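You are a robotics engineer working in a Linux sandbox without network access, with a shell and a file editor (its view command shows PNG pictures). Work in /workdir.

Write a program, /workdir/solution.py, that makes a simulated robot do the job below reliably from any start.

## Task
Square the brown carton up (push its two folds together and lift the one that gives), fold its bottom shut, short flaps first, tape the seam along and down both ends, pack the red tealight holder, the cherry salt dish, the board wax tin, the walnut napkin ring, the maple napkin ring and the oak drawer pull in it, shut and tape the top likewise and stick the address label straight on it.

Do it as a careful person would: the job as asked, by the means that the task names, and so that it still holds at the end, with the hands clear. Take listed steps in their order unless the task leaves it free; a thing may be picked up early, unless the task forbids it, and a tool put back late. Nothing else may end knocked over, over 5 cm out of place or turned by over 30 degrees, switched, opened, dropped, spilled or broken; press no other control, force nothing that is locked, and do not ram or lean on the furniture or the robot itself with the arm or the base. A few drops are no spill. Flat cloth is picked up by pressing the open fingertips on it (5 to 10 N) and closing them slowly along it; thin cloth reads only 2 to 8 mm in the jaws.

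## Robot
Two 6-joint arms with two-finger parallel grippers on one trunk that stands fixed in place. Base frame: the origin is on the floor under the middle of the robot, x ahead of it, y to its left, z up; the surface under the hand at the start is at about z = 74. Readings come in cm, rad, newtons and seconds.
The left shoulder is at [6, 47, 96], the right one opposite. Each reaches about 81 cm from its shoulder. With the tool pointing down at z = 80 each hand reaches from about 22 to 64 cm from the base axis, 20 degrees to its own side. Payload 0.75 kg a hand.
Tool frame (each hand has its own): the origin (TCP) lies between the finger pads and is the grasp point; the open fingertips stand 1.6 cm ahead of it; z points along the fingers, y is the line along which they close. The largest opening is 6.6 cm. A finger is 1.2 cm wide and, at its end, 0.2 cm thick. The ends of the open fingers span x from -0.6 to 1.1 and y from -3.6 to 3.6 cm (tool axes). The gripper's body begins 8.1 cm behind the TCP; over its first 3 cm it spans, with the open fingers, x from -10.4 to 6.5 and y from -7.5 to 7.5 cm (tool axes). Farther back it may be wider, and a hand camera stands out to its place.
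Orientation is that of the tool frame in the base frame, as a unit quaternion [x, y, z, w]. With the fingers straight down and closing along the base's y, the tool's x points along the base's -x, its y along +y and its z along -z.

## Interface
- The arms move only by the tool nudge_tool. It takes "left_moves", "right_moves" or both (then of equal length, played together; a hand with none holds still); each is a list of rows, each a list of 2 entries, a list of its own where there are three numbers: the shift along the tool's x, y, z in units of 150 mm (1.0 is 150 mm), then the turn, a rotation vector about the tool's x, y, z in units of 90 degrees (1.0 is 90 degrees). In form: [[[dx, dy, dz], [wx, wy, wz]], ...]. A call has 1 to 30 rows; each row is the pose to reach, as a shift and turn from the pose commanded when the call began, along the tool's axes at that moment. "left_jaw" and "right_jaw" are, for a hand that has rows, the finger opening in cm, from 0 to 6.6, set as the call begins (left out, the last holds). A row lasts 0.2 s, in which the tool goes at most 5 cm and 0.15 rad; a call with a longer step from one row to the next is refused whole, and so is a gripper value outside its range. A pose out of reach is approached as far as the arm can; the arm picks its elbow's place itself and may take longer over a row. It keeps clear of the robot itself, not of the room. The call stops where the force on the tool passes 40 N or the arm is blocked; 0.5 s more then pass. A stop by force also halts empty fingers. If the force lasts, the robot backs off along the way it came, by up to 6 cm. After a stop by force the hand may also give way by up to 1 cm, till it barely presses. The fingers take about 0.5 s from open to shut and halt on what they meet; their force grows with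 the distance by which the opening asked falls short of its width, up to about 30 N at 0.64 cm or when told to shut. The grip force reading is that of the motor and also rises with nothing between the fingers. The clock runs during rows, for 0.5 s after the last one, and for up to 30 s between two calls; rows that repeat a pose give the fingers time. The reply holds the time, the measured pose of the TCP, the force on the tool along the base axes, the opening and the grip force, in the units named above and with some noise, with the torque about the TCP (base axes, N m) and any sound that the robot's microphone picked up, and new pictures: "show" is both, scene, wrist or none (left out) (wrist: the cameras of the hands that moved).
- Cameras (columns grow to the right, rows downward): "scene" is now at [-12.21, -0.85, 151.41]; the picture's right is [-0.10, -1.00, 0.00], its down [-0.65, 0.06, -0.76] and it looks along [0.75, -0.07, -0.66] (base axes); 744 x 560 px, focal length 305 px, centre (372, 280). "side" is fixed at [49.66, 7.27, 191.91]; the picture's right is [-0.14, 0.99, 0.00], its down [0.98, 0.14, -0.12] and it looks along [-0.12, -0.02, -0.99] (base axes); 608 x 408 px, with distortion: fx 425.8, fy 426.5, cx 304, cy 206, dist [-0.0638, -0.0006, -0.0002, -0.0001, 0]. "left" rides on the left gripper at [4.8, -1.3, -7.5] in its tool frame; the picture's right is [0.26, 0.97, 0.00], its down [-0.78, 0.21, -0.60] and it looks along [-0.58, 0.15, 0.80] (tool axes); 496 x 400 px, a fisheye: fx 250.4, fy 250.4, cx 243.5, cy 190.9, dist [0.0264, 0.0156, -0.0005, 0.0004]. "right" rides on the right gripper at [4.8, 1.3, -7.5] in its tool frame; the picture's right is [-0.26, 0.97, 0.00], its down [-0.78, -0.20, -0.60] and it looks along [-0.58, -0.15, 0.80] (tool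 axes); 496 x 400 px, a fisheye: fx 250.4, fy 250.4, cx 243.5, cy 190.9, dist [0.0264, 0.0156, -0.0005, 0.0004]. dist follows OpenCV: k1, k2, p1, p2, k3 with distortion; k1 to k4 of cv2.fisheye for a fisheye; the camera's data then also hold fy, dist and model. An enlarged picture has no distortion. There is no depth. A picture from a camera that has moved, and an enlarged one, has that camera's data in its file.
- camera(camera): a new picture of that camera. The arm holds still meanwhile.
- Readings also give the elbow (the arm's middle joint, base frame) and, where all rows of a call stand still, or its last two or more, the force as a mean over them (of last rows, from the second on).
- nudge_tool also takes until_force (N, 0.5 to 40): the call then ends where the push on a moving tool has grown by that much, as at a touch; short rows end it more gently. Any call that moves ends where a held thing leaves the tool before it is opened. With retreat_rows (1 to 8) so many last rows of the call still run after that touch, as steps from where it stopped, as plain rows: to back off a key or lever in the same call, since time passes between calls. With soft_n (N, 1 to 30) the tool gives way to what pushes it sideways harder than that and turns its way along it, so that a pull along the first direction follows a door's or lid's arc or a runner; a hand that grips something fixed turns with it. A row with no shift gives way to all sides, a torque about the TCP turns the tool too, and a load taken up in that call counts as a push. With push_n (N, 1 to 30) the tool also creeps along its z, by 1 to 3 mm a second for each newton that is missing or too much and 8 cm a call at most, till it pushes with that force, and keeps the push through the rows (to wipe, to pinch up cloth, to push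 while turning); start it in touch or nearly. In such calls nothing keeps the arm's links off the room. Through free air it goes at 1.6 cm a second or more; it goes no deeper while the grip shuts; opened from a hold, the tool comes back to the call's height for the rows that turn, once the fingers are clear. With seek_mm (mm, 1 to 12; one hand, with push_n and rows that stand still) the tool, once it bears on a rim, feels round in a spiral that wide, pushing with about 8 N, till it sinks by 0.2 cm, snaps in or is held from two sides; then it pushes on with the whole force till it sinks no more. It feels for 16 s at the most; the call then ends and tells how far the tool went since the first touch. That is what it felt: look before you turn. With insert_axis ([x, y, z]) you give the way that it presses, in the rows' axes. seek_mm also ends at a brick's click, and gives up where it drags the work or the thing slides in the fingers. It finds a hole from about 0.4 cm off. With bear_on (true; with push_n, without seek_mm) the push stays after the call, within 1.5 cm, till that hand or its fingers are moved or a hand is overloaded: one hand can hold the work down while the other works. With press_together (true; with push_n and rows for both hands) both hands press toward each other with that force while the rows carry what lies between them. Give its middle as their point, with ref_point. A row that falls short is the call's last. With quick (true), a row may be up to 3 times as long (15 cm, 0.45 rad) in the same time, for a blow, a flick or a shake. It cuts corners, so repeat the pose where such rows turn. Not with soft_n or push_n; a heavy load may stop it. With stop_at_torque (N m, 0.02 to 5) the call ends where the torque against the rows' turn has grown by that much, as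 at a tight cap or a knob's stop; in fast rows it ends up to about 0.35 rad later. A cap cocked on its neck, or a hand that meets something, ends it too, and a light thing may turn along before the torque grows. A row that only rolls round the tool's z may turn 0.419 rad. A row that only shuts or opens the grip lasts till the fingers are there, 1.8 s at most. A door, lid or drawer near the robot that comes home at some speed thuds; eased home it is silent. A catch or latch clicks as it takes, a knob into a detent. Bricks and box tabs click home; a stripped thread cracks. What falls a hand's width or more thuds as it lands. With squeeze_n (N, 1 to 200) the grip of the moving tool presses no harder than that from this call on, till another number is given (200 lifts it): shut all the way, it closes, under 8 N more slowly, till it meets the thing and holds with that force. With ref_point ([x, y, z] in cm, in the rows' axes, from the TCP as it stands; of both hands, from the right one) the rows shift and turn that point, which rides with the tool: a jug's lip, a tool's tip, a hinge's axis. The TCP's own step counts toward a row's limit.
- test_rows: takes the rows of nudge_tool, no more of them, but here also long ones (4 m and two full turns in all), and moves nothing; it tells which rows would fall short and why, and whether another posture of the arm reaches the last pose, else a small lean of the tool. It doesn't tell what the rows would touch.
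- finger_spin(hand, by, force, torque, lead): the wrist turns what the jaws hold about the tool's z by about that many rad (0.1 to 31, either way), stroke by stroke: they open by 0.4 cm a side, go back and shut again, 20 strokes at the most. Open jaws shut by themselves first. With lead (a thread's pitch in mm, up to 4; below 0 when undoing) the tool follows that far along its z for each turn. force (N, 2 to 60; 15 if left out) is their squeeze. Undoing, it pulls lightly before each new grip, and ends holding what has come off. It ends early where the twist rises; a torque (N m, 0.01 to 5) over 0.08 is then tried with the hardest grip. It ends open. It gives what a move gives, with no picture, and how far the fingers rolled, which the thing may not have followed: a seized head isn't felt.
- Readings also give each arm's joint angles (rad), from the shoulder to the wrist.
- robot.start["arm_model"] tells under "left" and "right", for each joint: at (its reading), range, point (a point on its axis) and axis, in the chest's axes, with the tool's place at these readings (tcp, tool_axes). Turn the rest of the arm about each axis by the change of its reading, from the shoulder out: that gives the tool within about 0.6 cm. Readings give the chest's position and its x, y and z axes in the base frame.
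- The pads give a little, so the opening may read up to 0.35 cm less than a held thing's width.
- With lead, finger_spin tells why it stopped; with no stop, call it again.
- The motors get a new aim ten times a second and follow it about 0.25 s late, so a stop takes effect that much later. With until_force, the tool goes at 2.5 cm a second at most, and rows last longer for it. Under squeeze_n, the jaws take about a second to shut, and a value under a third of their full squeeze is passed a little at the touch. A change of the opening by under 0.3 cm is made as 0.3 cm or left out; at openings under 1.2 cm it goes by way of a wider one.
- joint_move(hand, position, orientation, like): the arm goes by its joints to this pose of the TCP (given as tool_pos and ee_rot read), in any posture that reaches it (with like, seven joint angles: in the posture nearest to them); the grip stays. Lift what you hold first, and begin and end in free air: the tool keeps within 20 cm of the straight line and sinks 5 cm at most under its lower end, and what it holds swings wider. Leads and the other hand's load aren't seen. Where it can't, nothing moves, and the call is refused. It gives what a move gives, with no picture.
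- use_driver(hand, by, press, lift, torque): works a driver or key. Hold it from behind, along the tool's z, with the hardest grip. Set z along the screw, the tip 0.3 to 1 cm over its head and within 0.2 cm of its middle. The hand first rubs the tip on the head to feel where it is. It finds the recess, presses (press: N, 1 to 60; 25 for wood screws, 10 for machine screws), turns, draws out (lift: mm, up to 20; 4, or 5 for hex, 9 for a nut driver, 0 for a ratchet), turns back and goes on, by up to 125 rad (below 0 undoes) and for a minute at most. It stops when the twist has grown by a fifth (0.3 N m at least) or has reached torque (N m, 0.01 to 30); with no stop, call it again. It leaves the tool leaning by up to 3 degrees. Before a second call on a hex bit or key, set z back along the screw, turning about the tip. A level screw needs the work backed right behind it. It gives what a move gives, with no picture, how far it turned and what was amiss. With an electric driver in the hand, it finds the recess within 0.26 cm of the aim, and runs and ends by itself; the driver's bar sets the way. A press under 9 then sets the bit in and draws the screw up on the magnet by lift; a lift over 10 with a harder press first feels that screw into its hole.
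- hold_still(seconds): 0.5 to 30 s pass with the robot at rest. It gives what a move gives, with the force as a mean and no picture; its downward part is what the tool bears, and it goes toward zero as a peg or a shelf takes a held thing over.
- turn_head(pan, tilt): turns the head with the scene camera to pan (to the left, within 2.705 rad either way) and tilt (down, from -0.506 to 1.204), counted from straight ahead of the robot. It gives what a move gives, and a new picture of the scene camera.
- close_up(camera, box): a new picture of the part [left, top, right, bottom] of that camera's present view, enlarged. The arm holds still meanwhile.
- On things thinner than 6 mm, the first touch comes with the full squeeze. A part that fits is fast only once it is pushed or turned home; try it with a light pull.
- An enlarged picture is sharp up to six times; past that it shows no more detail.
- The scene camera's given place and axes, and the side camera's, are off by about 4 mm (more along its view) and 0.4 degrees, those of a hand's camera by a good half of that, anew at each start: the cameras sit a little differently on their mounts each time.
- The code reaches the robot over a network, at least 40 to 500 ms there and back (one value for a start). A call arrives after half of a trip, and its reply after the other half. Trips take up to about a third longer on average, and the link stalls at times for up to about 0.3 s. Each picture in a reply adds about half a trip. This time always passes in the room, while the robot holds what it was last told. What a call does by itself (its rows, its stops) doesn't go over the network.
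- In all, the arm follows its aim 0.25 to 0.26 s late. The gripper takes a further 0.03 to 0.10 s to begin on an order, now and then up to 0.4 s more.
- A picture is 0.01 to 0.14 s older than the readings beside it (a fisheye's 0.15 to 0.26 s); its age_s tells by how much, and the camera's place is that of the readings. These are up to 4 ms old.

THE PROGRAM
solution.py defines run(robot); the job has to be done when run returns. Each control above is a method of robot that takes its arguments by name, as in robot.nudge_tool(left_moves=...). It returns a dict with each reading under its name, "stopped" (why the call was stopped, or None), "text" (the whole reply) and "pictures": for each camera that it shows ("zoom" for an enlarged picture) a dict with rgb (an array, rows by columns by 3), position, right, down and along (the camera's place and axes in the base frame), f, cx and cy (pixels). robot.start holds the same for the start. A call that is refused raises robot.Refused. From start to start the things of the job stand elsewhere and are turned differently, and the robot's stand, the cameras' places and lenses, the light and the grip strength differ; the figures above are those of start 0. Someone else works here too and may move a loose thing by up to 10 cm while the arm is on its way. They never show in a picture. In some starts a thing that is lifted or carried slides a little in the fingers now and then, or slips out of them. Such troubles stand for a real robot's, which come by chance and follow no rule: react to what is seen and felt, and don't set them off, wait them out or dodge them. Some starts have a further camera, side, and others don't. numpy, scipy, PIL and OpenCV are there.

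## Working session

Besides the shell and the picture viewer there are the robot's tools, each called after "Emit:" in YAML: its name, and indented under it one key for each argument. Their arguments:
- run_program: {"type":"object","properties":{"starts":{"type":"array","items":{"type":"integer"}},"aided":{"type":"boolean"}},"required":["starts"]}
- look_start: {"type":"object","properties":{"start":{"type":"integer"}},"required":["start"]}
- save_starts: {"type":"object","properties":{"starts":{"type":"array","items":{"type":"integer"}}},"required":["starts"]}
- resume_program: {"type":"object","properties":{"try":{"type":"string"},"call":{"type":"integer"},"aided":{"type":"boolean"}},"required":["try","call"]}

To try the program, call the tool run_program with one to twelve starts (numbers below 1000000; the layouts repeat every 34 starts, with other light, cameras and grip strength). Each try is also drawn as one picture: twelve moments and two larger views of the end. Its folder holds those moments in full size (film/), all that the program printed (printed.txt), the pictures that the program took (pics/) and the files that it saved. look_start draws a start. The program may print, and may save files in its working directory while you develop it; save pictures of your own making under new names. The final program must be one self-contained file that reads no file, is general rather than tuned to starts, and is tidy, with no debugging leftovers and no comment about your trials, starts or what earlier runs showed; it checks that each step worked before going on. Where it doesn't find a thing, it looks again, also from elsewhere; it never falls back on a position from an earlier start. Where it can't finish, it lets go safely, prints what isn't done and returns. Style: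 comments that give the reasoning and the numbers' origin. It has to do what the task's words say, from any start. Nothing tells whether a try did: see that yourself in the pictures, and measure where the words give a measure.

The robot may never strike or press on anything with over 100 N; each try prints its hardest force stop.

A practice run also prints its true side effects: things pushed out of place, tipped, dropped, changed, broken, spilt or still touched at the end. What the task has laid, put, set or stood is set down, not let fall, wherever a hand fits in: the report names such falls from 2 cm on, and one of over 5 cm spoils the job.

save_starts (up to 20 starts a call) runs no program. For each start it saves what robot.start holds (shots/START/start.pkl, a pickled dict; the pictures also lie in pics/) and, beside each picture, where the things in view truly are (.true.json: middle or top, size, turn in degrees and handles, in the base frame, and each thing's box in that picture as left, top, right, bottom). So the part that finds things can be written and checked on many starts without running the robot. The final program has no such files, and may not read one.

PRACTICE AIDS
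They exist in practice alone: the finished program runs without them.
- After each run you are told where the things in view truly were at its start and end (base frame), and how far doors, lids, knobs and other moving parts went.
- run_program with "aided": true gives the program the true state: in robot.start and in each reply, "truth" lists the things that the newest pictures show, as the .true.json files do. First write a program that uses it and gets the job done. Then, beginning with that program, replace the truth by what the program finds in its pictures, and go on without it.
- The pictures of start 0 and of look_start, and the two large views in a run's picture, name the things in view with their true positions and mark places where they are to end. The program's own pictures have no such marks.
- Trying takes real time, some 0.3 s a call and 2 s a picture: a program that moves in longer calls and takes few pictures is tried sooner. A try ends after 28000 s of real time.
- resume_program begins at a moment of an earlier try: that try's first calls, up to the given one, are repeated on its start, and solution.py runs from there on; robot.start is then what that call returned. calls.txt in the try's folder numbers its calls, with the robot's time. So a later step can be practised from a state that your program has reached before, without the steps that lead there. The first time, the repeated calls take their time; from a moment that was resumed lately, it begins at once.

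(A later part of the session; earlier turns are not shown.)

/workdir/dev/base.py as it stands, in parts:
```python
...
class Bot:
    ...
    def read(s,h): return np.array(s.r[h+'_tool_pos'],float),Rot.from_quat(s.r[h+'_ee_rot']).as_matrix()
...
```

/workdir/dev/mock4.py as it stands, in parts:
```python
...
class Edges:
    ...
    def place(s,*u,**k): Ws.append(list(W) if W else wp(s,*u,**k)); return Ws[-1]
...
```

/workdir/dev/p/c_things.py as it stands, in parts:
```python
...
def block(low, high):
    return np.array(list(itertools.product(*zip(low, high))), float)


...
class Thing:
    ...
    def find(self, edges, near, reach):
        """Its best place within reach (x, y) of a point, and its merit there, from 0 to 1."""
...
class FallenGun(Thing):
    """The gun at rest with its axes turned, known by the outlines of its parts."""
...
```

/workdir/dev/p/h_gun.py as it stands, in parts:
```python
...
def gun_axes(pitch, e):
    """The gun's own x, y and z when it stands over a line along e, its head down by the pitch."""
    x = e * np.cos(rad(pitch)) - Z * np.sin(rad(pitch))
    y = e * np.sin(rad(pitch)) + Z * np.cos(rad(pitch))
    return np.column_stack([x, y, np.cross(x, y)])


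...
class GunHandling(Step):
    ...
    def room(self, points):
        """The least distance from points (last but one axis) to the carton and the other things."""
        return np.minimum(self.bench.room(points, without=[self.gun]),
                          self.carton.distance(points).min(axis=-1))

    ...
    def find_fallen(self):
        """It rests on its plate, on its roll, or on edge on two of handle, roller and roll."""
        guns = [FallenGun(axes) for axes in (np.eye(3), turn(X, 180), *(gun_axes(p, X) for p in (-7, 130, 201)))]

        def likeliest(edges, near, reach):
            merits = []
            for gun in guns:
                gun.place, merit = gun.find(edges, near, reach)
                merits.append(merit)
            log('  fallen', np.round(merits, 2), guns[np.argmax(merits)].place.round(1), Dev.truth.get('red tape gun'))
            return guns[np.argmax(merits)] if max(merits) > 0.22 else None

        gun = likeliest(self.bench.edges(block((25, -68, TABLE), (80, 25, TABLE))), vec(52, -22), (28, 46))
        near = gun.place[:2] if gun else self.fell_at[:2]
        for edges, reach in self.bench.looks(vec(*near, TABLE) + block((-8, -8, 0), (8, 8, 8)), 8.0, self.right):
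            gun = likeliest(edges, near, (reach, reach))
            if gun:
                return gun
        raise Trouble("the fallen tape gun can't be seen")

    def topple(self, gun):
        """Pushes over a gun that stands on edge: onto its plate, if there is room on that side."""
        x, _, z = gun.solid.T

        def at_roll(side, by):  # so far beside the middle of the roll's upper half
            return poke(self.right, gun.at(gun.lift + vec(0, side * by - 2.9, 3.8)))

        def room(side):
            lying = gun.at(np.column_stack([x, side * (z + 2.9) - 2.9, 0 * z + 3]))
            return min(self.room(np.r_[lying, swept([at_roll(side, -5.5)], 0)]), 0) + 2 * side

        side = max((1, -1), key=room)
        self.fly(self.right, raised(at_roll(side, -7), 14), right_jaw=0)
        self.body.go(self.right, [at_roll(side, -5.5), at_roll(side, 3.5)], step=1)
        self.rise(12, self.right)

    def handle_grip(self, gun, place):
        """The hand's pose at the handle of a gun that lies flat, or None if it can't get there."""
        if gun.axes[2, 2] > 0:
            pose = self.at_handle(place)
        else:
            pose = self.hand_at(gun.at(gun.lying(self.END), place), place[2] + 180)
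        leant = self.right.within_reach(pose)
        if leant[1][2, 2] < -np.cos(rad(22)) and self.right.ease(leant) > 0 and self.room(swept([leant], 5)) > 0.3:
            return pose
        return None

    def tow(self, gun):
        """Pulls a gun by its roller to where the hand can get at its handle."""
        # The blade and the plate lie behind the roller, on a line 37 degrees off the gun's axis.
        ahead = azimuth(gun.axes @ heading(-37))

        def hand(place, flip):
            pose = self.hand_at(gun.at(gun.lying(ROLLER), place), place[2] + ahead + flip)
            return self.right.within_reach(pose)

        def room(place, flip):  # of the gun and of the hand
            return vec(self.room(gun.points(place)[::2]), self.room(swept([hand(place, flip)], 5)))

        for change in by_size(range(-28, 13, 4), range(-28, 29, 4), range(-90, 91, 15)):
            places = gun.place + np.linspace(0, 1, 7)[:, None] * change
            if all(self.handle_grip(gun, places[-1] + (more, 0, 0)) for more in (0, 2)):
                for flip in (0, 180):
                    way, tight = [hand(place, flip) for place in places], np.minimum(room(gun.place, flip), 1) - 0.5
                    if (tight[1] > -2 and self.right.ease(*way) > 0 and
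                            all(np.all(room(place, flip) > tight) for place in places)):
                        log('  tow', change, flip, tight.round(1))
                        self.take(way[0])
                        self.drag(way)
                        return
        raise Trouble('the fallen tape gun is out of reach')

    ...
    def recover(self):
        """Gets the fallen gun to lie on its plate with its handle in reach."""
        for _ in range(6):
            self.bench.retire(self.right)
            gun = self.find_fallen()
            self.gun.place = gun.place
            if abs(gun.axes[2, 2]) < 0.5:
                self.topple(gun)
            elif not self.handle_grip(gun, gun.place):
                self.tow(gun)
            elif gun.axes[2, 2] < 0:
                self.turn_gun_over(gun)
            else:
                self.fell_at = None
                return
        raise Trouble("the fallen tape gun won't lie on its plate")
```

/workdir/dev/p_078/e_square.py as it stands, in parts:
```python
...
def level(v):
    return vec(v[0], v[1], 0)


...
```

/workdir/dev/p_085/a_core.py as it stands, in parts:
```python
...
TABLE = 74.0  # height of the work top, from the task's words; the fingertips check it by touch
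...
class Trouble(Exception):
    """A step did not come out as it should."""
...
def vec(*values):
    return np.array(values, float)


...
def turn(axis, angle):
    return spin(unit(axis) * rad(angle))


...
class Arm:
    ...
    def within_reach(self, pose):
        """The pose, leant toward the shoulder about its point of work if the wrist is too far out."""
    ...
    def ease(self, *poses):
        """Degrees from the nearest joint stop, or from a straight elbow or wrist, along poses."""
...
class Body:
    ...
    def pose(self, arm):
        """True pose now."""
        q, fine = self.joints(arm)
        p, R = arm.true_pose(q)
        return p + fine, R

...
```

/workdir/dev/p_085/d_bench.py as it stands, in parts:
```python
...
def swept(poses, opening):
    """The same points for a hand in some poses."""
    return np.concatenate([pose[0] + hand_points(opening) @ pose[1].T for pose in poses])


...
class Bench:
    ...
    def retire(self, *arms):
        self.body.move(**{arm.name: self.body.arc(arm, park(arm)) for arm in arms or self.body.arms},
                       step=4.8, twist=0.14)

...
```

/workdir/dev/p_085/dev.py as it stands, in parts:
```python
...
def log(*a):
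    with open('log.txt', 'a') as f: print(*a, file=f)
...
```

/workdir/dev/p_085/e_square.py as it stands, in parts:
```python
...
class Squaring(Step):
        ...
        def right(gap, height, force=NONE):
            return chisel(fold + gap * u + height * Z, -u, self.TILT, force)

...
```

```bash
cd /workdir/dev/p; python3 - <<'E'
s=open('h_gun.py').read()
old=s[s.index("        guns = [FallenGun(axes) for axes in"):s.index("    def topple(self, gun):")]
new='''        def guesses(edges, near, reach):
            for axes in (np.eye(3), turn(X, 180), *(gun_axes(pitch, X) for pitch in (-7, 130, 201))):
                gun = FallenGun(axes)
                gun.place, merit = gun.find(edges, near, reach)
                log('  fallen', gun.place.round(1), round(merit, 2)) if merit > 0.15 else None
                yield merit, gun

        def likeliest(found):
            return max(found, key=lambda pair: pair[0])

        merit, gun = likeliest(guesses(self.bench.edges(block((25, -68, TABLE), (80, 25, TABLE))), vec(52, -22), (28, 46)))
        near = gun.place[:2] if merit > 0.12 else self.fell_at[:2]
        looks = self.bench.looks(vec(*near, TABLE) + block((-8, -8, 0), (8, 8, 8)), 8.0, self.right)
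        for edges, reach in looks:
            merit, gun = likeliest([(merit, gun), *guesses(edges, near, (reach, reach))])
            if merit > 0.22:
                break
        if merit < 0.1:  # between the two, it is probably half hidden by the carton
            raise Trouble("the fallen tape gun can't be seen")
        return gun

'''
s=s.replace(old,new)
old=s[s.index("        leant = self.right.within_reach(pose)\n"):s.index("    def tow(self, gun):")]
new='''        leant = self.right.within_reach(pose)
        # So low down, the shoulder is at its stop from about 64 cm on.
        if (np.linalg.norm(level(pose[0] - self.right.shoulder)) < 63.5 and self.right.ease(leant) > 0 and
                self.room(swept([leant], 5)) > 0.3):
            return pose
        return None

'''
s=s.replace(old,new)
s=s.replace("        for _ in range(6):\n            self.bench.retire(self.right)\n            gun = self.find_fallen()","        for _ in range(7):\n            self.bench.retire(self.right)\n            gun = self.find_fallen()")
open('h_gun.py','w').write(s)
E
cat k_job.py e_square.py
```

```text
# ---------------------------------------------------------------------------------------------
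# The job
# ---------------------------------------------------------------------------------------------

ATTEMPTS = 4  # at each step; every one starts from a fresh look at the carton


class Job:
    PUT_BACK = 'putting the tape gun back'

    def __init__(self, bench):
        self.bench = bench
        turning, packing = Turning(bench), Packing(bench)
        self.folding, self.taping = Folding(bench), Taping(bench)
        self.steps = [
            ('finding the things', bench.prepare),
            ('squaring the carton up', Squaring(bench).run),
            ('standing it bottom up', turning.stand_on_top_flaps),
            ('shutting and taping its bottom', self.seal),
            ('turning it over', turning.turn_over),
            ('moving it within reach', turning.shunt),
            ('opening its top', self.folding.spread_long_flaps),
            *((f'packing the {ware.name}', partial(packing.pack, ware)) for ware in bench.goods),
            ('shutting and taping its top', self.seal),
            (self.PUT_BACK, self.taping.slide_home),
            ('sticking the label on', Labelling(bench).run)]

    def seal(self):
        self.taping.make_ready()
        self.folding.shut()
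        self.taping.run()

    def attempt(self, what, step):
        """Tells whether the step was done."""
        for attempt in range(ATTEMPTS):
            try:
                if attempt:
                    self.bench.regain()
                step()
                return True
            except Trouble as trouble:
                log_trouble(trouble)
                print(f'Trouble with {what}: {trouble}.')
        return False

    def tidy_up(self):
        for step in (self.bench.draw_back, self.taping.slide_home, self.bench.draw_back):
            with suppress(Trouble):
                step()

    def run(self):
        undone = []
        for index, (what, step) in enumerate(self.steps):
            if not self.attempt(what, step):
                self.tidy_up()
                undone.append(what)
                if what != self.PUT_BACK:  # all other steps build on one another
                    undone += [later for later, _ in self.steps[index + 1:]]
                    break
        print(f'Not done: {"; ".join(undone)}.' if undone else 'The carton is packed, taped and labelled.')


def run(robot):
    Job(Bench(Body(robot))).run()


# ---------------------------------------------------------------------------------------------
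# What all steps of the job share
# ---------------------------------------------------------------------------------------------

def poke(arm, point, force=NONE):
    """Fingertips at a point, as upright as the arm's reach of 60 cm to the wrist allows."""
    outward = level(point - arm.shoulder)
    lean = deg(np.arcsin(np.clip((np.linalg.norm(outward) - 55) / 21.6, 0.1, 0.6)))
    return tip_at(point, frame_zx(leaning((-unit(outward), lean)), -outward), force)


def raised(pose, by):
    return pose[0] + by * Z, pose[1]


class Step:
    def __init__(self, bench):
        self.bench, self.body = bench, bench.body
        self.left, self.right = self.body.arms

    @property
    def carton(self):
        return self.bench.carton

    def hands(self, poses, **options):
        """Moves both hands through a list of (left pose, right pose)."""
        self.body.move(*map(list, zip(*poses)), **options)

    def reach(self, poses, **options):
        """Takes both hands to poses through free air; the wrists keep their bends."""
        self.body.move(*(self.body.arc(arm, pose, arm.q[4]) for arm, pose in zip(self.body.arms, poses)),
                       step=4.8, twist=0.14, **options)

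    def fly(self, arm, pose, bend=1, **options):
        """Takes one hand to a pose through free air."""
        self.body.go(arm, self.body.arc(arm, pose, bend), step=4.8, twist=0.14, **options)

    def rise(self, by, *arms):
        self.body.move(**{arm.name: raised(arm.aim, by) for arm in arms or self.body.arms}, step=2)


# ---------------------------------------------------------------------------------------------
# Squaring the carton up
# ---------------------------------------------------------------------------------------------

CORNER = vec(0.84, 0, 1.6)  # the corner of the shut fingertips on their steeper side


def chisel(point, way, tilt, force=NONE):
    """Shut fingers that lean back from a push along a way, their leading corner at a point."""
    R = frame_zx(leaning((-way, tilt)), way)
    return point - R @ CORNER, R, force


class Squaring(Step):
    # The flat carton opens only if it is pushed close to its creases. The left one is 0.3 cm over
    # the table, and so is the corner of a 1 cm wide fingertip that stands on it at this tilt.
    TILT = 17

    def fold_poses(self, carton, gaps, height, force=NONE):
        """Both hands out from the flat carton's folds, their corners at a height."""
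        return [chisel(level(fold) + (TABLE + height) * Z - gap * way, way, self.TILT, force)
                for fold, way, gap in zip(carton.creases()[::2], (carton.e, -carton.e), gaps)]

    def squeezing_place(self):
        """How to move the flat carton, by as little as will do, so that both hands fit beside it."""
        bench, here = self.bench, self.carton.state[:3]
        outline = rectangle(-19, 19, -13.2, 13.2, 0.5).mean(axis=1)[::2]
        poses = self.fold_poses(Carton([0, 0, 0] + FLAT), (0.5, 2), 0.3)
        hands = swept(poses, 0) - TABLE * Z
        hands = hands[hands[:, 2] < 10]
        tips = np.array([(-20, 0, 0), (21.5, 0, 0)])
        yaws = [here[2]] + list(range(-114, -65, 6))
        spots = np.array(list(itertools.product(here[0] + np.arange(-15, 9), here[1] + np.arange(-12, 13), [0])))
        options = []
        for yaw in yaws:
            def at(points):
                return placed(points, 0, 0, yaw) + spots[:, None]

            room = np.min([bench.room(at(hands)), bench.room(at(outline)) + 1,
                           at(tips)[..., 0].min(axis=1) - bench.front - 1, spots[:, 0] - 31], axis=0)
            effort = np.hypot(*(spots[:, :2] - here[:2]).T) + 0.25 * abs(wrap(yaw - here[2]))
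            merit = np.minimum(room, 2.2) - 0.04 * effort + 2.0 * (effort < 0.01) * (room > 0.9)
            options += [(m, r, x, y, yaw) for m, r, (x, y, _) in zip(merit, room, spots)]
        options.sort(reverse=True)
        tight = min(bench.room(placed(outline, *here)), 0.3) - 0.5
        for _, room, *place in options[:1500]:
            change = np.r_[place[:2] - here[:2], wrap(place[2] - here[2])]
            poses = self.fold_poses(Carton(place + FLAT), (0.5, 2), 0.3)
            if (abs(wrap(place[2] + 90)) < 35 and
                    all(arm.ease(pose) > 10 for arm, pose in zip(self.body.arms, poses)) and
                    all(bench.room(placed(outline, *(here + change * i / 8))) > tight for i in range(1, 8))):
                log('place', here, change, f'room {room:.1f}')
                return change
        raise Trouble('there is no room for the hands beside the carton')

    def drag(self, change):
        """Slides and turns the flat carton under both hands, which grip card better than wood does."""
        carton = self.carton
        spots = [level(carton.centre + along * carton.e) + (TABLE + top) * Z
                 for along, top in ((-14.5, 0.8), (11, 1.15))]
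        if spots[0][1] < spots[1][1] - 10:
            spots.reverse()

        def pressing(share, lift, force=0, rubbing=0):
            poses = []
            for arm, spot in zip(self.body.arms, spots):
                lever = turn(Z, change[2] * share) @ (spot - carton.centre)
                way = level(change) + rad(change[2]) * left_of(lever)
                poses.append(poke(arm, carton.centre + lever + share * level(change) + lift * Z,
                                  force * Z - rubbing * way / max(np.linalg.norm(way), 2)))
            return poses

        self.reach(pressing(0, 10), left_jaw=0, right_jaw=0)
        self.hands([pressing(0, 1), pressing(0, 0, 7)], step=1.5, hold=1)
        self.hands([pressing(share, 0, 7, 4) for share in np.linspace(0, 1, 9)] + [pressing(1, 0, 7)],
                   step=1, hold=1)
        self.hands([pressing(1, 1), pressing(1, 10)], step=2)
        self.bench.retire()
        self.bench.carton = carton.changed([0, 1, 2], carton.state[:3] + change)

    def make_room(self):
        for _ in range(5):
            change = self.squeezing_place()
            if np.abs(change).max() < 0.01:
                return
            self.drag(change)
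            self.bench.see_carton()

    def feel_table(self):
        """Sets both tips down beside the folds; the touch ties the calibration to the table."""
        body, gaps = self.body, (0.6, 1.8)
        self.reach(self.fold_poses(self.carton, gaps, 10), left_jaw=0, right_jaw=0)
        self.hands([self.fold_poses(self.carton, gaps, height) for height in (3, 1.2)], step=1.5)
        heights = None
        for force in (2, 5, 8, 11):
            self.hands([self.fold_poses(self.carton, gaps, 0.2, force * Z)], step=0.4)
            before, heights = heights, np.array([lowest(*body.pose(arm)) - TABLE for arm in body.arms])
            if before is not None and np.all(before - heights < 0.06):
                break
        log('touch', force, heights)
        if np.abs(heights).max() > 0.5:  # the calibration is better than that
            return False
        self.bench.touches += [(arm, *body.joints(arm)) for arm in body.arms]
        self.bench.adjust()
        return True

    def corners(self):
        return [p + R @ CORNER for p, R in map(self.body.pose, self.body.arms)]

    def squeeze(self, height):
        """Pushes the folds together and lifts the right one. Tells whether the carton gave.

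        The left tip stays on the table as a stop. The right one comes in clear of it, since a tip
        that is pushed over the table digs in, and meets its fold at the given height.
        """
        body, u = self.body, self.carton.e
        stop = self.corners()[0]
        fold = level(stop) + TABLE * Z + (LENGTH + WIDTH) * u

        def right(gap, height, force=NONE):
            return chisel(fold + gap * u + height * Z, -u, self.TILT, force)

        aim = height
        for _ in range(3):
            body.go(self.right, [right(2.4, aim + 1.5), right(2, aim + 0.4)], step=0.8)
            aim -= self.corners()[1][2] - TABLE - height - 0.4
            body.go(self.right, right(0.9, aim), step=0.4)
            miss = self.corners()[1][2] - TABLE - height
            if abs(miss) < 0.12:
                break
            aim -= miss
        body.go(self.right, right(0, aim, 1.5 * u), step=0.4)
        log_fold(self, f'met {aim:.2f}')

        def pushing(force, angle):
            gap, lift = WIDTH * (np.cos(rad(angle)) - 1), WIDTH * np.sin(rad(angle - 2))
            diagonal = (LENGTH + WIDTH + gap) * u + lift * Z
            push = force * unit(diagonal)
            poses = chisel(stop, u, self.TILT, 7 * Z - push), right(gap, aim + lift, push - (angle == 2) * Z)
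            return poses, np.linalg.norm(diagonal)

        for force, angle in ((18, 2), (18, 7), (18, 14), (16, 22), (14, 33)):
            poses, span = pushing(force, angle)
            self.hands([poses], step=0.5, hold=1)
            log_fold(self, f'F{force} {angle}')
            left, right_corner = self.corners()
            spare = np.linalg.norm(right_corner - left) - span
            if spare < -0.9:  # a tip has slipped off
                return False
        if spare > 0.9:  # it has been lifted as a whole
            self.hands([pushing(force, angle)[0] for force, angle in ((8, 20), (6, 4), (0, 2))], step=0.8)
        return spare <= 0.9

    def open_up(self, goal):
        """Takes the right fold round the crease next to it, past square to the card's stop.

        The creases spring back by 45 degrees, so 135 leaves 90. Meanwhile both hands slide the
        carton to a goal (x, y, yaw). The left hand has to lean away from the rising wall, and it
        climbs the wall to keep its body over the goods.
        """
        left, right = self.corners()
        yaw = azimuth(right - left)
        end = vec(*goal[:2], 0) - LENGTH / 2 * heading(goal[2])

        def at(angle):
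            share = np.interp(angle, [33, 65], [0, 1])
            u = heading(yaw + share * wrap(goal[2] - yaw))
            A = level(left + share * (end - left)) + (TABLE + CARD) * Z
            wall = u * np.cos(rad(angle)) + Z * np.sin(rad(angle))
            C = A + LENGTH * u + WIDTH * wall
            diagonal = np.interp(angle, [33, 50, 90, 105], [12, 8, 5, 0]) * unit(C - A)
            down = np.interp(angle, [60, 85, 100, 135], [0, 12, 12, 8]) * Z
            climb_by = np.interp(angle, [50, 78], [0, 4])
            hold = A + climb_by * wall + np.interp(angle, [33, 40, 55], [0, 0.25, 0.3]) * (Z - u * (angle > 50))
            return (chisel(hold, u, np.interp(angle, [50, 78], [self.TILT, 30]), -(diagonal @ u) * u),
                    chisel(C, -u, self.TILT, diagonal + down))

        for angles in ((37, 41, 45, 50), (55, 60, 65, 70), (74, 78, 82, 86)):
            self.hands([at(angle) for angle in angles], step=1)
            log_fold(self, f'arc {angles[-1]}')
        p, R, _ = self.left.aim
        u = heading(goal[2])
        self.body.go(self.left, [(p - 2 * u + 2 * Z, R), (p - 10 * u + 14 * Z, R)], step=2)
        self.bench.retire(self.left)
        self.body.go(self.right, [at(angle)[1] for angle in range(90, 141, 5)], step=1)
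        log_fold(self, 'arc 140')
        self.body.wait(12)
        self.body.go(self.right, [(p + 1.5 * Z, R) for p, R, _ in (at(a)[1] for a in range(135, 85, -10))], step=1)
        self.body.shift(self.right, 4 * u + 6 * Z, step=1.5)
        self.bench.retire(self.right)
        self.bench.carton = Carton([*goal, 90] + [0] * 8)

    def run(self):
        if self.carton.corner > 80:  # an earlier attempt has done it after all
            return
        for height in (0.78, 0.65, 0.9, 0.7, 0.85):  # the right fold spans 0.55 to 1.15
            self.make_room()
            if self.feel_table() and self.squeeze(height):
                break
            self.rise(10)
            self.bench.retire()
            self.bench.see_carton()
        else:
            raise Trouble("the carton didn't open")
        self.open_up((38, min(self.carton.centre[1] + 4, 7), -90))
        self.bench.see_carton(shape=[3], reach=4, arm=self.left)
        if self.carton.corner < 75:
            raise Trouble('the carton has sprung back')
```

```bash
cd /workdir; for d in runs/08[3-8]_*; do sed '/^DROP/,$d' $d/log.txt | grep -E "^RETRY \[" | sed -E 's/RETRY \[[0-9]+\] //; s/row [0-9]+/row N/; s/; the commanded pose.*one//' | cut -c1-170 | sed "s|^|${d:5:3} |"; done | sort | uniq -c | sort -k2,2 -k1,1nr; ls -d runs/08[3-8]_* | wc -l; for d in runs/08[3-8]_*; do grep -c "met " $d/log.txt; done | sort | uniq -c
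```

```text
      3 083 the left hand can't reach [33.  4. 79.] ['run', 'pack', 'put', 'go', 'move']
      2 083 stopped in row N (left hand): the held thing left the tool ['run', 'pack', 'go', 'move', 'move']
      2 083 tape is missing on the seam ['seal', 'run', 'inspect']
      2 083 tape is missing on the seam and the near end ['seal', 'run', 'inspect']
      2 083 the left hand can't reach [47. -5. 79.] ['run', 'pack', 'put', 'go', 'move']
      1 083 the left hand can't reach [48. -4. 79.] ['run', 'pack', 'put', 'go', 'move']
     10 084 tape is missing on the near end ['g', 'seal', 'run', 'inspect']
     10 084 the carton isn't where or how it should be ['g', 'seal', 'shut', 'hold_shut', 'see_carton']
      5 084 there is no room to stand the tape gun up ['g', 'seal', 'run', 'lifting_place']
      4 084 the tape gun has slipped out of the fingers ['g', 'seal', 'run', 'return_gun']
      2 084 the tape gun can't be seen ['g', 'seal', 'run', 'spot']
      1 084 stopped in row N (left hand): the held thing left the tool ['g', 'pack', 'go', 'move', 'move']
      2 085 the tape gun can't be seen ['g', 'seal', 'run', 'spot']
      1 085 stopped in row N (right hand): the held thing left the tool ['g', 'seal', 'run', 'lift_gun', 'go']
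      1 085 the tape gun can't be seen ['g', 'seal', 'run', 'return_gun', 'slide_home']
      1 085 the tape gun can't be seen ['spot', 'spot']
      3 087 tape is missing on the far end and the seam ['g', 'seal', 'run', 'inspect']
      3 087 the tape gun can't be seen ['g', 'seal', 'make_ready', 'slide_home', 'spot']
      1 087 stopped in row N (left hand): the held thing left the tool ['g', 'pack', 'go', 'move', 'move']
      1 087 stopped in row N (right hand): the held thing left the tool ['g', 'seal', 'run', 'lay_strip', 'roll']
      1 087 tape is missing on the seam and the near end ['g', 'seal', 'run', 'inspect']
      4 088 tape is missing on the far end and the seam ['g', 'seal', 'run', 'inspect']
      1 088 stopped in row N (right hand): the held thing left the tool ['g', 'seal', 'run', 'lay_strip', 'go']
      1 088 tape is missing on the far end and the seam and the near end ['g', 'seal', 'run', 'inspect']
53
     51 1
      1 2sed: can't read runs/086_start13/log.txt: No such file or directory
grep: runs/086_start13/log.txt: No such file or directory
```

```bash
cd /workdir/dev/p; cat f_turn.py g_fold.py
```

```text
# ---------------------------------------------------------------------------------------------
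# Turning the carton: first onto its top flaps, later over onto its taped bottom
# ---------------------------------------------------------------------------------------------

ON_FLAPS, UPRIGHT = HEIGHT / 2 + FLAP, HEIGHT / 2 + CARD / 2  # heights of the tube's middle


def flanks(middle, yaw, roll, tilt=0, gap=0, force=0, load=NONE):
    """Both hands against the long walls, tilted (alike, or each its own way) about their two tips.

    At roll 0 the tips are side by side, and the tilt raises the wrist.
    """
    e = heading(yaw)
    n = left_of(e)
    return [tip_at(middle + side * n * (WIDTH / 2 + CARD + gap),
                   turn(n, -roll) @ turn(e, side * angle) @ frame_zx(-side * n, -Z),
                   side * force * n + load) for side, angle in zip((1, -1), np.broadcast_to(tilt, 2))]


class Turning(Step):
    SQUEEZE = 10  # lifts the carton by friction and doesn't dent it
    # Where the upright carton is held: so high and with the hands so tilted that they stay over the
    # deck and the neighbours, and still flat enough for the tips to grip.
    HIGH_UP, TILT = 9.2, 12

    def free_place(self, best_y, along=None, tilt=0, pull=0.15, drift=0):
        """Where the carton can stand: x, y, yaw. With along, the hands hold it that far from its middle.

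        With the gun at an end wall, the right shoulder is close to stalling. It bears least, and
        the same at both ends, near x = 36 with the seam at about -30 degrees. The pull says how
        much that counts, and the drift by how much the carton will turn before it is taped.
        """
        bench = self.bench
        spots = np.array(list(itertools.product(np.arange(35.5, 42), np.arange(-7.0, 7), [0])))
        points = rectangle(-11.4, 11.4, -8.4, 8.4, 0.5).mean(axis=1)[::2]
        if along is not None:
            points = np.concatenate([points] + [
                swept(flanks(vec(along, 0, self.HIGH_UP), 0, 0, tilt, gap), 4.5) for gap in (0, 2)])
        best_yaw = -30 - 0.5 * (spots[:, 0] - 36) + 0.6 * spots[:, 1] - drift
        options = []
        for yaw in range(-38, -11, 2):
            room = np.minimum(bench.room(placed(points, 0, 0, yaw) + spots[:, None]),
                              spots[:, 0] - bench.front - 6)
            off = np.hypot(spots[:, 0] - 36, spots[:, 1] - best_y) + np.abs(yaw - best_yaw) / 2
            options += [(m, r, x, y, yaw) for m, r, (x, y, _) in zip(np.minimum(room, 1.5) - pull * off, room, spots)]
        for _, room, x, y, yaw in sorted(options, reverse=True):
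            beyond = flanks(vec(x, y, TABLE + self.HIGH_UP) + (along or 0) * heading(yaw), yaw, 0, tilt)
            if along is None or all(arm.postures(*pose[:2]) for arm, pose in zip(self.body.arms, beyond)):
                log('free place', x, y, yaw, f'room {room:.1f}')
                return [x, y, yaw]
        raise Trouble('there is no place for the carton')

    def stand_on_top_flaps(self):
        """The left hand takes the lying carton by its uppermost bottom flap and hangs it upright."""
        body, left, lying = self.body, self.left, self.carton
        if lying.height:  # an earlier attempt has done it after all
            return
        # Folding its flaps will turn the light carton to the left by a few degrees.
        standing = Carton(self.free_place(-2, drift=3) + [lying.corner] + [0] * 8, ON_FLAPS)
        along = HEIGHT / 2 + 5.2  # from the wall's middle to the grip, 3 cm in from the flap's edge
        grip = lying.panels()[2].mean(axis=0) - along * lying.n
        hang = standing.panels()[2].mean(axis=0) + along * Z
        # The hand comes from the left, where its arm is, and tilted, to keep its rail off the deck.
        flat = frame_zy(turn(Z, -30) @ lying.n, Z)
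        R = turn(lying.e, -12) @ flat
        hung = (np.column_stack([standing.e, -Z, standing.n]) @
                np.column_stack([lying.e, lying.n, Z]).T @ flat)
        back = grip - 7 * R[:, 2]
        self.fly(left, (back + 14 * Z, R), left_jaw=5)
        body.go(left, [(back + 2 * Z, R), (back, R), (grip + 0.2 * Z, R)], step=2)
        body.jaws(left, 0, rows=5, squeeze_n=200)
        log_hand(self, 'gripped', left)
        if body.opening(left) < 0.15:
            body.jaws(left, 5)
            raise Trouble('the fingers missed the flap')
        left.load = [(-1.0 * Z, vec(0, 0, 9))]
        body.go(left, (grip + 14 * Z, R), step=1.5)
        body.go(left, [(hang + 7 * Z, hung), (hang + 2 * Z, hung)], step=2, twist=0.1)
        left.load = []
        body.go(left, (hang - 0.2 * Z, hung, 1.5 * Z), step=0.6)
        log_hand(self, 'down', left)
        body.jaws(left, 4)
        clear = hang - 6 * hung[:, 2]
        body.go(left, [(clear, hung), (clear + 3 * Z + 10 * standing.n, hung)], step=2)
        self.bench.retire(left)
        self.bench.carton = standing
        self.bench.see_carton(shape=[3])

    def quarter_turn(self, grip, yaw, tilt, extent, goal, goal_yaw, goal_tilt):
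        """Takes the carton between both hands, rolls it toward the robot and sets it down.

        The extent is how far the carton reaches from the grip: back, ahead and down. It stays
        just clear of the table all the way.
        """
        back, ahead, down = extent
        self.hands([flanks(grip, yaw, -90, tilt, gap) for gap in (2, 0)], step=1.2)
        self.hands([flanks(grip, yaw, -90, tilt, force=self.SQUEEZE)], hold=1)
        log_hand(self, 'squeezed', self.left, self.right)
        poses = []
        for share in np.linspace(0, 1, 10):
            roll = rad(90 * share)
            middle = level(grip + (goal - grip) * share) + (TABLE + 2 + back * np.sin(roll) + down * np.cos(roll)) * Z
            poses.append(flanks(middle, yaw + (goal_yaw - yaw) * share, 90 * share - 90,
                                tilt * (1 - share) + goal_tilt * share ** 2, force=self.SQUEEZE))
        self.hands(poses, step=1.5, twist=0.09)
        self.hands([flanks(goal - 0.2 * Z, goal_yaw, 0, goal_tilt, force=self.SQUEEZE, load=Z)], step=0.6)
        log_hand(self, 'set down', self.left, self.right)
        self.hands([flanks(goal, goal_yaw, 0, goal_tilt, gap) for gap in (0, 2)], step=1)

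    def turn_over(self):
        """Two quarter turns, with a rest on the end wall between them: the wrists can't roll more."""
        carton = self.carton
        if carton.height == UPRIGHT:
            return
        height, along = self.HIGH_UP, -2.5  # on its end, the carton is held well over its neighbours
        x, y, yaw = self.free_place(0, along, self.TILT, pull=0.02)
        half = LENGTH / 2 + CARD
        grip = carton.top - 4 * Z - along * carton.e
        for tilt in (vec(angle, 0) for angle in (0, -4, -8, -12)):  # brings the left wrist nearer
            above = flanks(grip + 9 * Z, carton.yaw, -90, tilt, 4)
            if self.left.ease(above[0], flanks(grip, carton.yaw, -90, tilt, 2)[0]) > 5:
                break
        self.fly(self.right, (above[1][0] - 12 * carton.n + 4 * Z, above[1][1]), bend=-1)
        self.reach(above, left_jaw=4.5, right_jaw=4.5)
        rest_yaw = -15
        rest = vec(max(x - 3, self.bench.front + 6), (y + carton.centre[1]) / 2, TABLE + half - along)
        self.quarter_turn(grip, carton.yaw, tilt, (half - along, half + along, grip[2] - TABLE), rest, rest_yaw, 0)
        grip = rest + (height - 4) * heading(rest_yaw)
        self.hands([flanks(rest + 2.5 * Z, rest_yaw, 0, gap=2), flanks(grip + 2.5 * Z, rest_yaw, -90, gap=2)],
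                   twist=0.14)
        goal = vec(x, y, TABLE + height) + along * heading(yaw)
        self.quarter_turn(grip, rest_yaw, 0, (height, 0, half - along), goal, yaw, self.TILT)
        self.bench.carton = Carton([x, y, yaw, 180 - carton.corner] + [0] * 4 + [90] * 4, UPRIGHT)
        self.hands([flanks(goal + 18 * Z, yaw, 0, 26, gap=5)], step=2.5)
        self.bench.retire()
        self.bench.see_carton(shape=[4, 5, 6, 7], reach=3, arm=self.left)

    def shunt(self):
        """Slides the upright carton by a long flap to where it can be both packed and taped."""
        body, left = self.body, self.left

        def nipping(carton, up=0):  # 3 cm in from the flap's edge
            return tip_at(carton.top - 3 * carton.e + (WIDTH + CARD) / 2 * carton.n + (FLAP - 3 + up) * Z,
                          frame_zy(-Z, carton.n))

        place = self.free_place(0)
        for _ in range(3):
            here, there = self.carton, self.carton.changed([0, 1, 2], place)
            if np.abs(here.creases() - there.creases()).max() < 1:
                return
            self.fly(left, nipping(here, 9), left_jaw=5)
            body.go(left, nipping(here), step=1.5)
            body.jaws(left, 0, rows=5, squeeze_n=200)
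            log_hand(self, 'nipped', left)
            body.go(left, nipping(there, 0.2), step=0.7, twist=0.03)
            log_hand(self, 'shunted', left)
            body.jaws(left, 5)
            self.rise(9, left)
            self.bench.retire(left)
            self.bench.carton = there
            self.bench.see_carton(shape=[4, 5, 6, 7], reach=3, arm=left)


# ---------------------------------------------------------------------------------------------
# Folding the flaps at the carton's upper end
# ---------------------------------------------------------------------------------------------

def on_flap(angle, radius, force=0):
    """A fingertip on the outer face of a flap: (inward, up) from the crease, and the flap's push."""
    along = vec(np.sin(rad(angle)), np.cos(rad(angle)))
    out = vec(-along[1], along[0])
    return radius * along + CARD * out, force * out


def in_air(inward, up):
    return vec(inward, up), vec(0, 0)


class Folding(Step):
    """Opposite flaps are always pushed at once, since the carton is too light to stay put."""

    def at_short_flaps(self, spot, push, leans):
        """Left hand at the near flap, right hand at the far one, each leaning outward.

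        They also lean to their own sides, from tips on the other side of the seam, so that their
        bodies pass between the long flaps.
        """
        carton, poses = self.carton, []
        for side, lean in zip((-1, 1), leans):
            out, aside = side * carton.e, side * carton.n
            point = (carton.top + (LENGTH / 2 + CARD / 2 - spot[0]) * out + 2.5 * aside
                     + (spot[1] - 0.6) * Z)
            poses.append(tip_at(point, frame_zx(leaning((-aside, 15), (out, lean)), -aside),
                                push[1] * Z - push[0] * out))
        return poses

    def at_long_flaps(self, spot, push, lean):
        """Each hand at the long flap on its side, leaning outward, with its block outside."""
        carton, poses = self.carton, []
        for out, block_side in ((carton.n, carton.n), (-carton.n, 0.6 * carton.e - carton.n)):
            point = carton.top + (WIDTH / 2 + CARD / 2 - spot[0]) * out + (spot[1] - 0.2) * Z
            poses.append(tip_at(point, frame_zx(leaning((out, lean)), -block_side),
                                push[1] * Z - push[0] * out))
        return poses

    def aside(self, poses, by, up):
        return [(pose[0] + side * by * self.carton.n + up * Z, pose[1]) for pose, side in zip(poses, (1, -1))]

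    def spread_long_flaps(self):
        """Bends the long flaps out and down, which makes room for the hand that packs."""
        self.reach(self.at_long_flaps(*in_air(-2, 16), 15), left_jaw=0, right_jaw=0)
        self.hands([self.at_long_flaps(*in_air(2.5, up), 12) for up in (10.5, 6.3)], step=2)
        self.hands([self.at_long_flaps(*in_air(*spot), 10)
                    for spot in ((-2, 6.3), (-5, 4.5), (-6.5, 2), (-6.5, 0.3))], step=1)
        self.body.wait(3)
        self.hands([self.at_long_flaps(*in_air(*spot), 12) for spot in ((-5, 4), (-3, 9), (-6, 15))], step=2)
        self.bench.retire()
        self.bench.carton = self.carton.changed([4, 6], -45)
        self.bench.see_carton(shape=[4, 5, 6, 7], arm=self.left)
        if self.carton.flaps[LONG].max() > -30:
            raise Trouble('a long flap has sprung back')

    def fold_short_flaps(self):
        """A crease springs back by up to 60 degrees, so the flaps go well into the carton."""
        start = in_air(-2.8 + min(0, 6.3 * np.sin(rad(self.carton.flaps[SHORT].min()))), 6.3)
        poses = self.at_short_flaps(*start, (15, -8))
        self.reach(self.aside(poses, 16, 7), left_jaw=0, right_jaw=0)
        self.hands([self.aside(poses, 4, 2.5), poses], step=2.5)
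        for angle, radius, force, leans in ((-3, 6.3, 0, (15, -8)), (10, 6.3, 8, (15, -3)),
                                            (35, 6.3, 7, (16, 5)), (65, 6.2, 7, (18, 12)),
                                            (90, 5.6, 7, (18, 14)), (115, 5, 6, (10, 9)),
                                            (138, 4.6, 6, (3, 3)), (149, 4.4, 7, (0, 0))):
            self.hands([self.at_short_flaps(*on_flap(angle, radius, force), leans)], step=1)
            log_flaps(self, f'short {angle}')
        self.body.wait(4)
        self.hands([self.at_short_flaps(*in_air(*spot), leans) for spot, leans in (
            ((3.5, -1), (5, 3)), ((3, 5), (10, 3)), ((3, 9.5), (15, -8)))], step=1.5)
        self.hands([self.aside([arm.aim for arm in self.body.arms], by, up) for by, up in ((5, 2.5), (13, 6))])
        log_flaps(self, 'short free')

    def short_flaps_down(self):
        self.bench.carton = self.carton.changed([5, 7], 88)
        edges = self.bench.see_carton()
        for flap in SHORT:
            down, up = (max(self.carton.flap_fit(edges, flap, angle) for angle in angles)
                        for angles in (range(76, 125, 4), range(-20, 60, 4)))
            log(f'  flap {flap} down {down:.2f} up {up:.2f}')
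            if up > down + 0.1:
                self.bench.carton = self.carton.changed(4 + flap, 0)
        return self.carton.flaps[SHORT].min() > 0

    def fold_long_flaps(self):
        first = min(self.carton.flaps[LONG].min(), 0)
        outside = on_flap(first, 6.5)[0] + vec(-3.2, 0)
        self.reach(self.at_long_flaps(*in_air(outside[0] - 1, 16), 32))
        self.hands([self.at_long_flaps(*in_air(*outside), 32)], step=2.5)

        def push(*stages, **options):
            self.hands([self.at_long_flaps(*on_flap(angle, 6.4, force), 32) for angle, force in stages],
                       step=1, **options)
            log_flaps(self, f'long {stages[-1]}')

        push((first, 0), (first + 12, 4), (max(first + 30, 0), 7))
        # At 25 degrees they meet the edges of short flaps that aren't quite level, and have to
        # wedge them down. The hands stay 1 cm farther apart than aimed, or 3 if that hasn't worked.
        for force in (8, 13, 18, 23):
            push((35, force), hold=2)
            if (self.body.lag(self.left) - self.body.lag(self.right)) @ self.carton.n < 1.8:
                break
        else:
            push((first, 0))
            raise Trouble('the long flaps jam on the short ones')
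        push((60, 8), (80, 8), (91, 10))
        self.body.wait(6)
        self.hands([self.at_long_flaps(*in_air(*spot), 30) for spot in ((4.5, 4), (2, 8), (-4, 13))], step=2)
        self.bench.carton = self.carton.changed([4, 6], 52)

    def hold_shut(self):
        """The open left hand comes down astride the seam before the long flaps have sprung back far."""
        carton, body = self.carton, self.body
        R = frame_zy(-Z + 0.15 * carton.e, carton.n)
        spot = carton.top - 4 * carton.e
        self.bench.retire(self.right)
        self.fly(self.left, tip_at(spot + 9 * Z, R), left_jaw=6.6)
        log_flaps(self, 'above')
        body.go(self.left, [tip_at(spot + 4.5 * Z, R), tip_at(spot + 0.5 * Z, R, 6 * Z), tip_at(spot, R, 15 * Z)],
                step=1)
        log_flaps(self, 'held'); log_hand(self, 'held', self.left)
        self.bench.carton = carton.changed([3, 4, 5, 6, 7], 90)
        self.bench.see_carton(least=0.25)  # the hand hides some of its edges, and tape may hide the seam

    def shut(self):
        self.bench.retire()
        self.bench.see_carton(shape=[4, 5, 6, 7], arm=self.left)
        if self.carton.flaps[LONG].max() < 25:  # else an earlier attempt has got beyond this
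            self.fold_short_flaps()
            if not self.short_flaps_down():
                raise Trouble('a short flap has stayed up')
        self.fold_long_flaps()
        self.hold_shut()
```

```bash
cd /workdir/dev/p; cat i_pack.py j_label.py
```

```text
# ---------------------------------------------------------------------------------------------
# Packing
# ---------------------------------------------------------------------------------------------

class Packing(Step):
    # For each ware: its place along and across the carton, and how far the fingers point toward
    # the far end there. The short flaps have to swing down between the wares and the end walls,
    # so a ware stands either within 5.5 cm of the middle or against a wall; the tin is low enough.
    SLOTS = {'red tealight holder': (-1, 2.9, 12), 'cherry salt dish': (1.5, -2.9, 16),
             'board wax tin': (-7, 2.9, -20), 'walnut napkin ring': (8.56, 2.9, 27),
             'maple napkin ring': (8.56, -2.9, 27), 'oak drawer pull': (-8.7, -2.9, -27)}
    GRIP = 1.9  # height over a ware's foot at which the pads take it
    ROLL = 18   # the hand leans away from the nearer long wall, or its rail would meet that

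    @staticmethod
    def gripping(point, e, along, lean, roll=0):
        """Fingers that close across e. At an end wall, the hand's block is on the other side."""
        R = turn(e, roll) @ turn(left_of(e), -lean) @ frame_zx(-Z, e if along > 3 else -e)
        return point - 0.7 * R[:, 2], R

    def grasp(self, ware, slot):
        """The hand's pose at a ware: with room for it on its way down and up, and little to turn.

        If it has to lean otherwise than at the slot, the ware will be set down tilted by that much.
        """
        bench, (along, _, lean) = self.bench, slot
        options = []
        for yaw, more in itertools.product(np.arange(0, 360, ware.period or 10), (0, -9, 9, 18)):
            if abs(lean) + more > 32:  # the block would come too near the table
                continue
            yaw += ware.place[2]
            pose = self.gripping(ware.at(self.GRIP * Z), heading(yaw), along, lean + more * np.sign(lean))
            way = [pose] + [self.left.within_reach(raised(pose, by)) for by in (4, 8, 13, 18)]
            hand = swept(way, 6.6)
            room = min(bench.room(hand, [bench.board, ware]), self.carton.distance(hand).min(), 1.2)
            merit = 2 * room + min(self.left.ease(*way), 10) / 2 - 0.06 * abs(more)
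            options.append((merit - 0.003 * abs(wrap(yaw - self.carton.yaw)), pose))
        return max(options, key=lambda option: option[0])[1]

    def pick(self, ware, slot):
        """The pose in which the hand has got hold of the ware, or None."""
        body, left = self.body, self.left
        self.fly(left, raised(self.grasp(ware, slot), 15), left_jaw=6.6)
        seen = ware.place
        self.bench.spot_ware(ware)
        pose = self.grasp(ware, slot)
        if np.abs(ware.place - seen)[:2].max() > 1:
            return None
        self.fly(left, raised(pose, 15))
        body.go(left, [raised(pose, 8), raised(pose, 3.7)], step=2.5)
        # A last look, by the hand's camera: someone may have moved the ware just now.
        edges = Edges(self.bench.hand_view(left, ware.points(), 3))
        fit = ware.traced(edges, ware.place, ((8, 0.4), (3, 0.2), (1, 0.1)))[1]
        log(f'  last look {ware.name} {fit:.2f}')
        if fit > 0.3:
            body.go(left, pose, step=1)
            body.jaws(left, 0, rows=6, squeeze_n=20)
            log_hand(self, ware.name, left)
            if self.holds(ware):
                return pose
            body.jaws(left, 6.6)
        body.go(left, raised(pose, 15), step=2)
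        return None

    def holds(self, ware):
        """The pads give, so the opening reads up to 0.35 cm less than the ware's width."""
        return abs(self.body.opening(self.left) + 0.2 - np.ptp(ware.solid[:, 0])) < 0.5

    def put(self, ware, slot):
        """Sets the ware down in the carton, and returns the hand's way out."""
        body, left, carton = self.body, self.left, self.carton
        along, across, lean = slot
        width, middle = body.opening(left), level(carton.centre) + TABLE * Z
        # The ware comes down on its lower rim, onto the short flaps or the long ones between them.
        height = CARD * (2 if abs(along) > 1 else 1.5) + self.GRIP + 0.45 * width * np.sin(rad(self.ROLL)) + 0.1
        pose = self.gripping(middle + along * carton.e + across * carton.n + height * Z, carton.e,
                             along, lean, self.ROLL * np.sign(across))
        short = pose[0] - np.sign(along) * (abs(along) > 8) * carton.e, pose[1]  # 1 cm off the end wall
        above = self.gripping(middle + 0.6 * along * carton.e + 0.5 * across * carton.n + 22 * Z,
                              carton.e, along, lean / 2, -8)
        self.fly(left, above)
        body.go(left, [raised(short, 9), raised(short, 2)], step=2)
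        body.go(left, [raised(short, 0.5), raised(pose, 0.3), pose], step=0.7)
        log_hand(self, 'in', left)
        if not self.holds(ware):
            raise Halted(f'the {ware.name} is no longer in the fingers')
        body.jaws(left, min(6.6, width + 0.8))
        return [raised(pose, 2), raised(short, 4), raised(short, 9), above]

    def pack(self, ware):
        body, left, slot = self.body, self.left, self.SLOTS[ware.name]
        if ware not in self.bench.goods:  # an earlier attempt has got it in
            return
        pose = next(filter(None, (self.pick(ware, slot) for _ in range(6))), None)
        if pose is None:
            raise Trouble(f"the {ware.name} couldn't be picked up")
        try:
            body.go(left, raised(pose, 18.5), step=3)
            way_out = self.put(ware, slot)
        except Halted:
            self.put_back(ware, pose)
            raise
        self.bench.goods.remove(ware)
        body.go(left, way_out, step=2)
        log_goods(self)

    def put_back(self, ware, pose):
        """After a stop the ware goes back to where it stood, unless it has slipped out."""
        body, left = self.body, self.left
        p, R = left.aim[:2]
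        if self.holds(ware):
            with suppress(Halted):
                body.go(left, (vec(*p[:2], pose[0][2] + 18.5), R), step=1.5)
                self.fly(left, raised(pose, 18.5))
                body.go(left, [raised(pose, 3), raised(pose, 0.3)], step=1.5)
            body.jaws(left, 6.6)
        elif np.all(np.abs(self.carton.axes[:2] @ (p - self.carton.centre)) < (LENGTH / 2, WIDTH / 2)):
            self.bench.goods.remove(ware)  # it fell into the carton
        else:
            ware.place = vec(*p[:2], 0)


# ---------------------------------------------------------------------------------------------
# The label
# ---------------------------------------------------------------------------------------------

class Labelling(Step):
    NIP = vec(-3.6, 0, 7.5)  # 1.4 cm in from the end that overhangs the feeder's peel bar
    ASIDE = 4.1  # from the seam to the middle of a long flap, where the instruction card shows it

    def __init__(self, bench):
        super().__init__(bench)
        self.slant = None  # of the fingers to the label's length

    @staticmethod
    def nipping(way, slant, tilt):
        """One finger over the other, for a label that points along a way and is tilted down."""
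        ahead = turn(Z, slant) @ way
        return turn(left_of(way), tilt) @ frame_zx(ahead, -left_of(ahead))

    def peeling(self, slant, tilt):
        """Poses down to the label's free end (four), and back and up from it."""
        label = self.bench.label
        way, spot = heading(label.place[2]), label.at(self.NIP)
        return [tip_at(spot - back * way + up * Z, self.nipping(way, slant, tilt)) for back, up in (
            (4, 14), (4, 7), (3.5, 0.5), (0, 0), (1, 0.5), (3, 1.5), (5.5, 4), (6.5, 9), (4, 17))]

    def take(self):
        body, right, label = self.body, self.right, self.bench.label
        self.bench.spot(label)
        # The slant keeps the wrist off the wall beside the feeder, and within reach at the carton.
        options = []
        for slant, tilt in itertools.product(range(-15, -51, -5), range(20, 41, 5)):
            way = self.peeling(slant, tilt)
            room = self.bench.room(swept(way, 2.6), without=[label])
            merit = min(right.ease(*way), 10) + 3 * min(room, 2) + 0.05 * (slant - 2 * abs(tilt - 30))
            options.append((merit, slant, tilt))
        _, self.slant, tilt = max(options)
        log('  label at', label.place.round(1), np.round(max(options), 1))
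        way = self.peeling(self.slant, tilt)
        self.fly(right, way[0])
        body.go(right, way[1:3], step=2, right_jaw=2.6)
        log_shot(self, 'label near', None, label.points(), 3)
        body.go(right, way[3], step=1)
        body.jaws(right, 0, rows=6, squeeze_n=200)
        log_label(self, 'nipped')
        body.go(right, way[4:-2], step=0.7)
        body.go(right, way[-2:], step=2)
        log_label(self, 'peeled')
        self.bench.retire(right)  # on the way to the carton the hand rolls over, with the label hanging
        log_label(self, 'parked')

    def stick(self):
        """Lays the label on the right long flap, free end first, and presses it on bit by bit."""
        body, left, right, carton = self.body, self.left, self.right, self.carton
        way, middle = -carton.e, carton.top - self.ASIDE * carton.n + 0.1 * Z
        R, pressing = self.nipping(way, self.slant, 35), frame_zx(leaning((carton.n, 38)), -carton.n)

        def press(along):
            spot = middle + along * way
            body.go(left, [tip_at(spot + 2 * Z, pressing), tip_at(spot + Z, pressing),
                           tip_at(spot, pressing, 8 * Z)], step=1)

        def release():
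            body.go(left, (left.aim[0] + 2 * Z, pressing), step=1)

        beside = tip_at(middle - 1.5 * way + 19 * Z - 18 * carton.n, R)
        self.fly(right, beside)
        body.go(right, tip_at(middle - 1.5 * way + 11 * Z, R), step=3, twist=0.1)
        log_shot(self, 'label above', None, body.tip(right) + 4 * way, 7)
        log_label(self, 'above')
        body.go(right, [tip_at(middle + along * way + up * Z, R) for along, up in (
            (-1.5, 7), (-1.8, 5.5), (-2.6, 3.5), (-3.3, 1.8), (-3.5, 1.2))], step=1)
        log_label(self, 'laid')
        self.fly(left, tip_at(middle + 3 * way + 7 * Z + 2 * carton.n, pressing), left_jaw=0)
        press(3.5)
        release()
        press(1)
        body.jaws(right, 0.8, rows=5)
        body.go(right, [tip_at(middle - 6 * way + 1.5 * Z, R), tip_at(middle - 7 * way + 6 * Z, R)], step=0.7)
        body.shift(right, 6 * Z - 8 * carton.n)
        self.bench.retire(right)
        for along in (-1.5, -4):
            release()
            press(along)
        release()
        body.shift(left, 12 * Z + 12 * carton.n)
        self.bench.retire(left)
        log_label(self, 'stuck')

    def inspect(self):
        """By how much the label on the carton is turned from the seam, or None if none is there."""
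        edges = self.bench.see_carton(arm=self.left)
        carton, label = self.carton, make_label()
        label.marks, label.spots = rectangle(-5, 5, -3.5, 3.5, 0), label.spots * vec(1, 1, 0)
        label.period, label.foot = 180, carton.top[2] - TABLE
        place, merit = label.find(edges, carton.top - self.ASIDE * carton.n, (5, 5))
        log('  label', place.round(1), f'{merit:.2f} off {wrap(place[2] - carton.yaw, 180):.1f}'); log_view(self, 'label stuck', edges.view)
        return wrap(place[2] - carton.yaw, 180) if merit > 0.4 else None

    def run(self):
        if self.slant is None or self.inspect() is None:  # an earlier attempt may have left it there
            self.take()
            self.stick()
        askew = self.inspect()
        if askew is None:
            raise Trouble("the label isn't on the carton")
        if abs(askew) > 5:
            print(f'The label is {abs(askew):.0f} degrees askew.')
```

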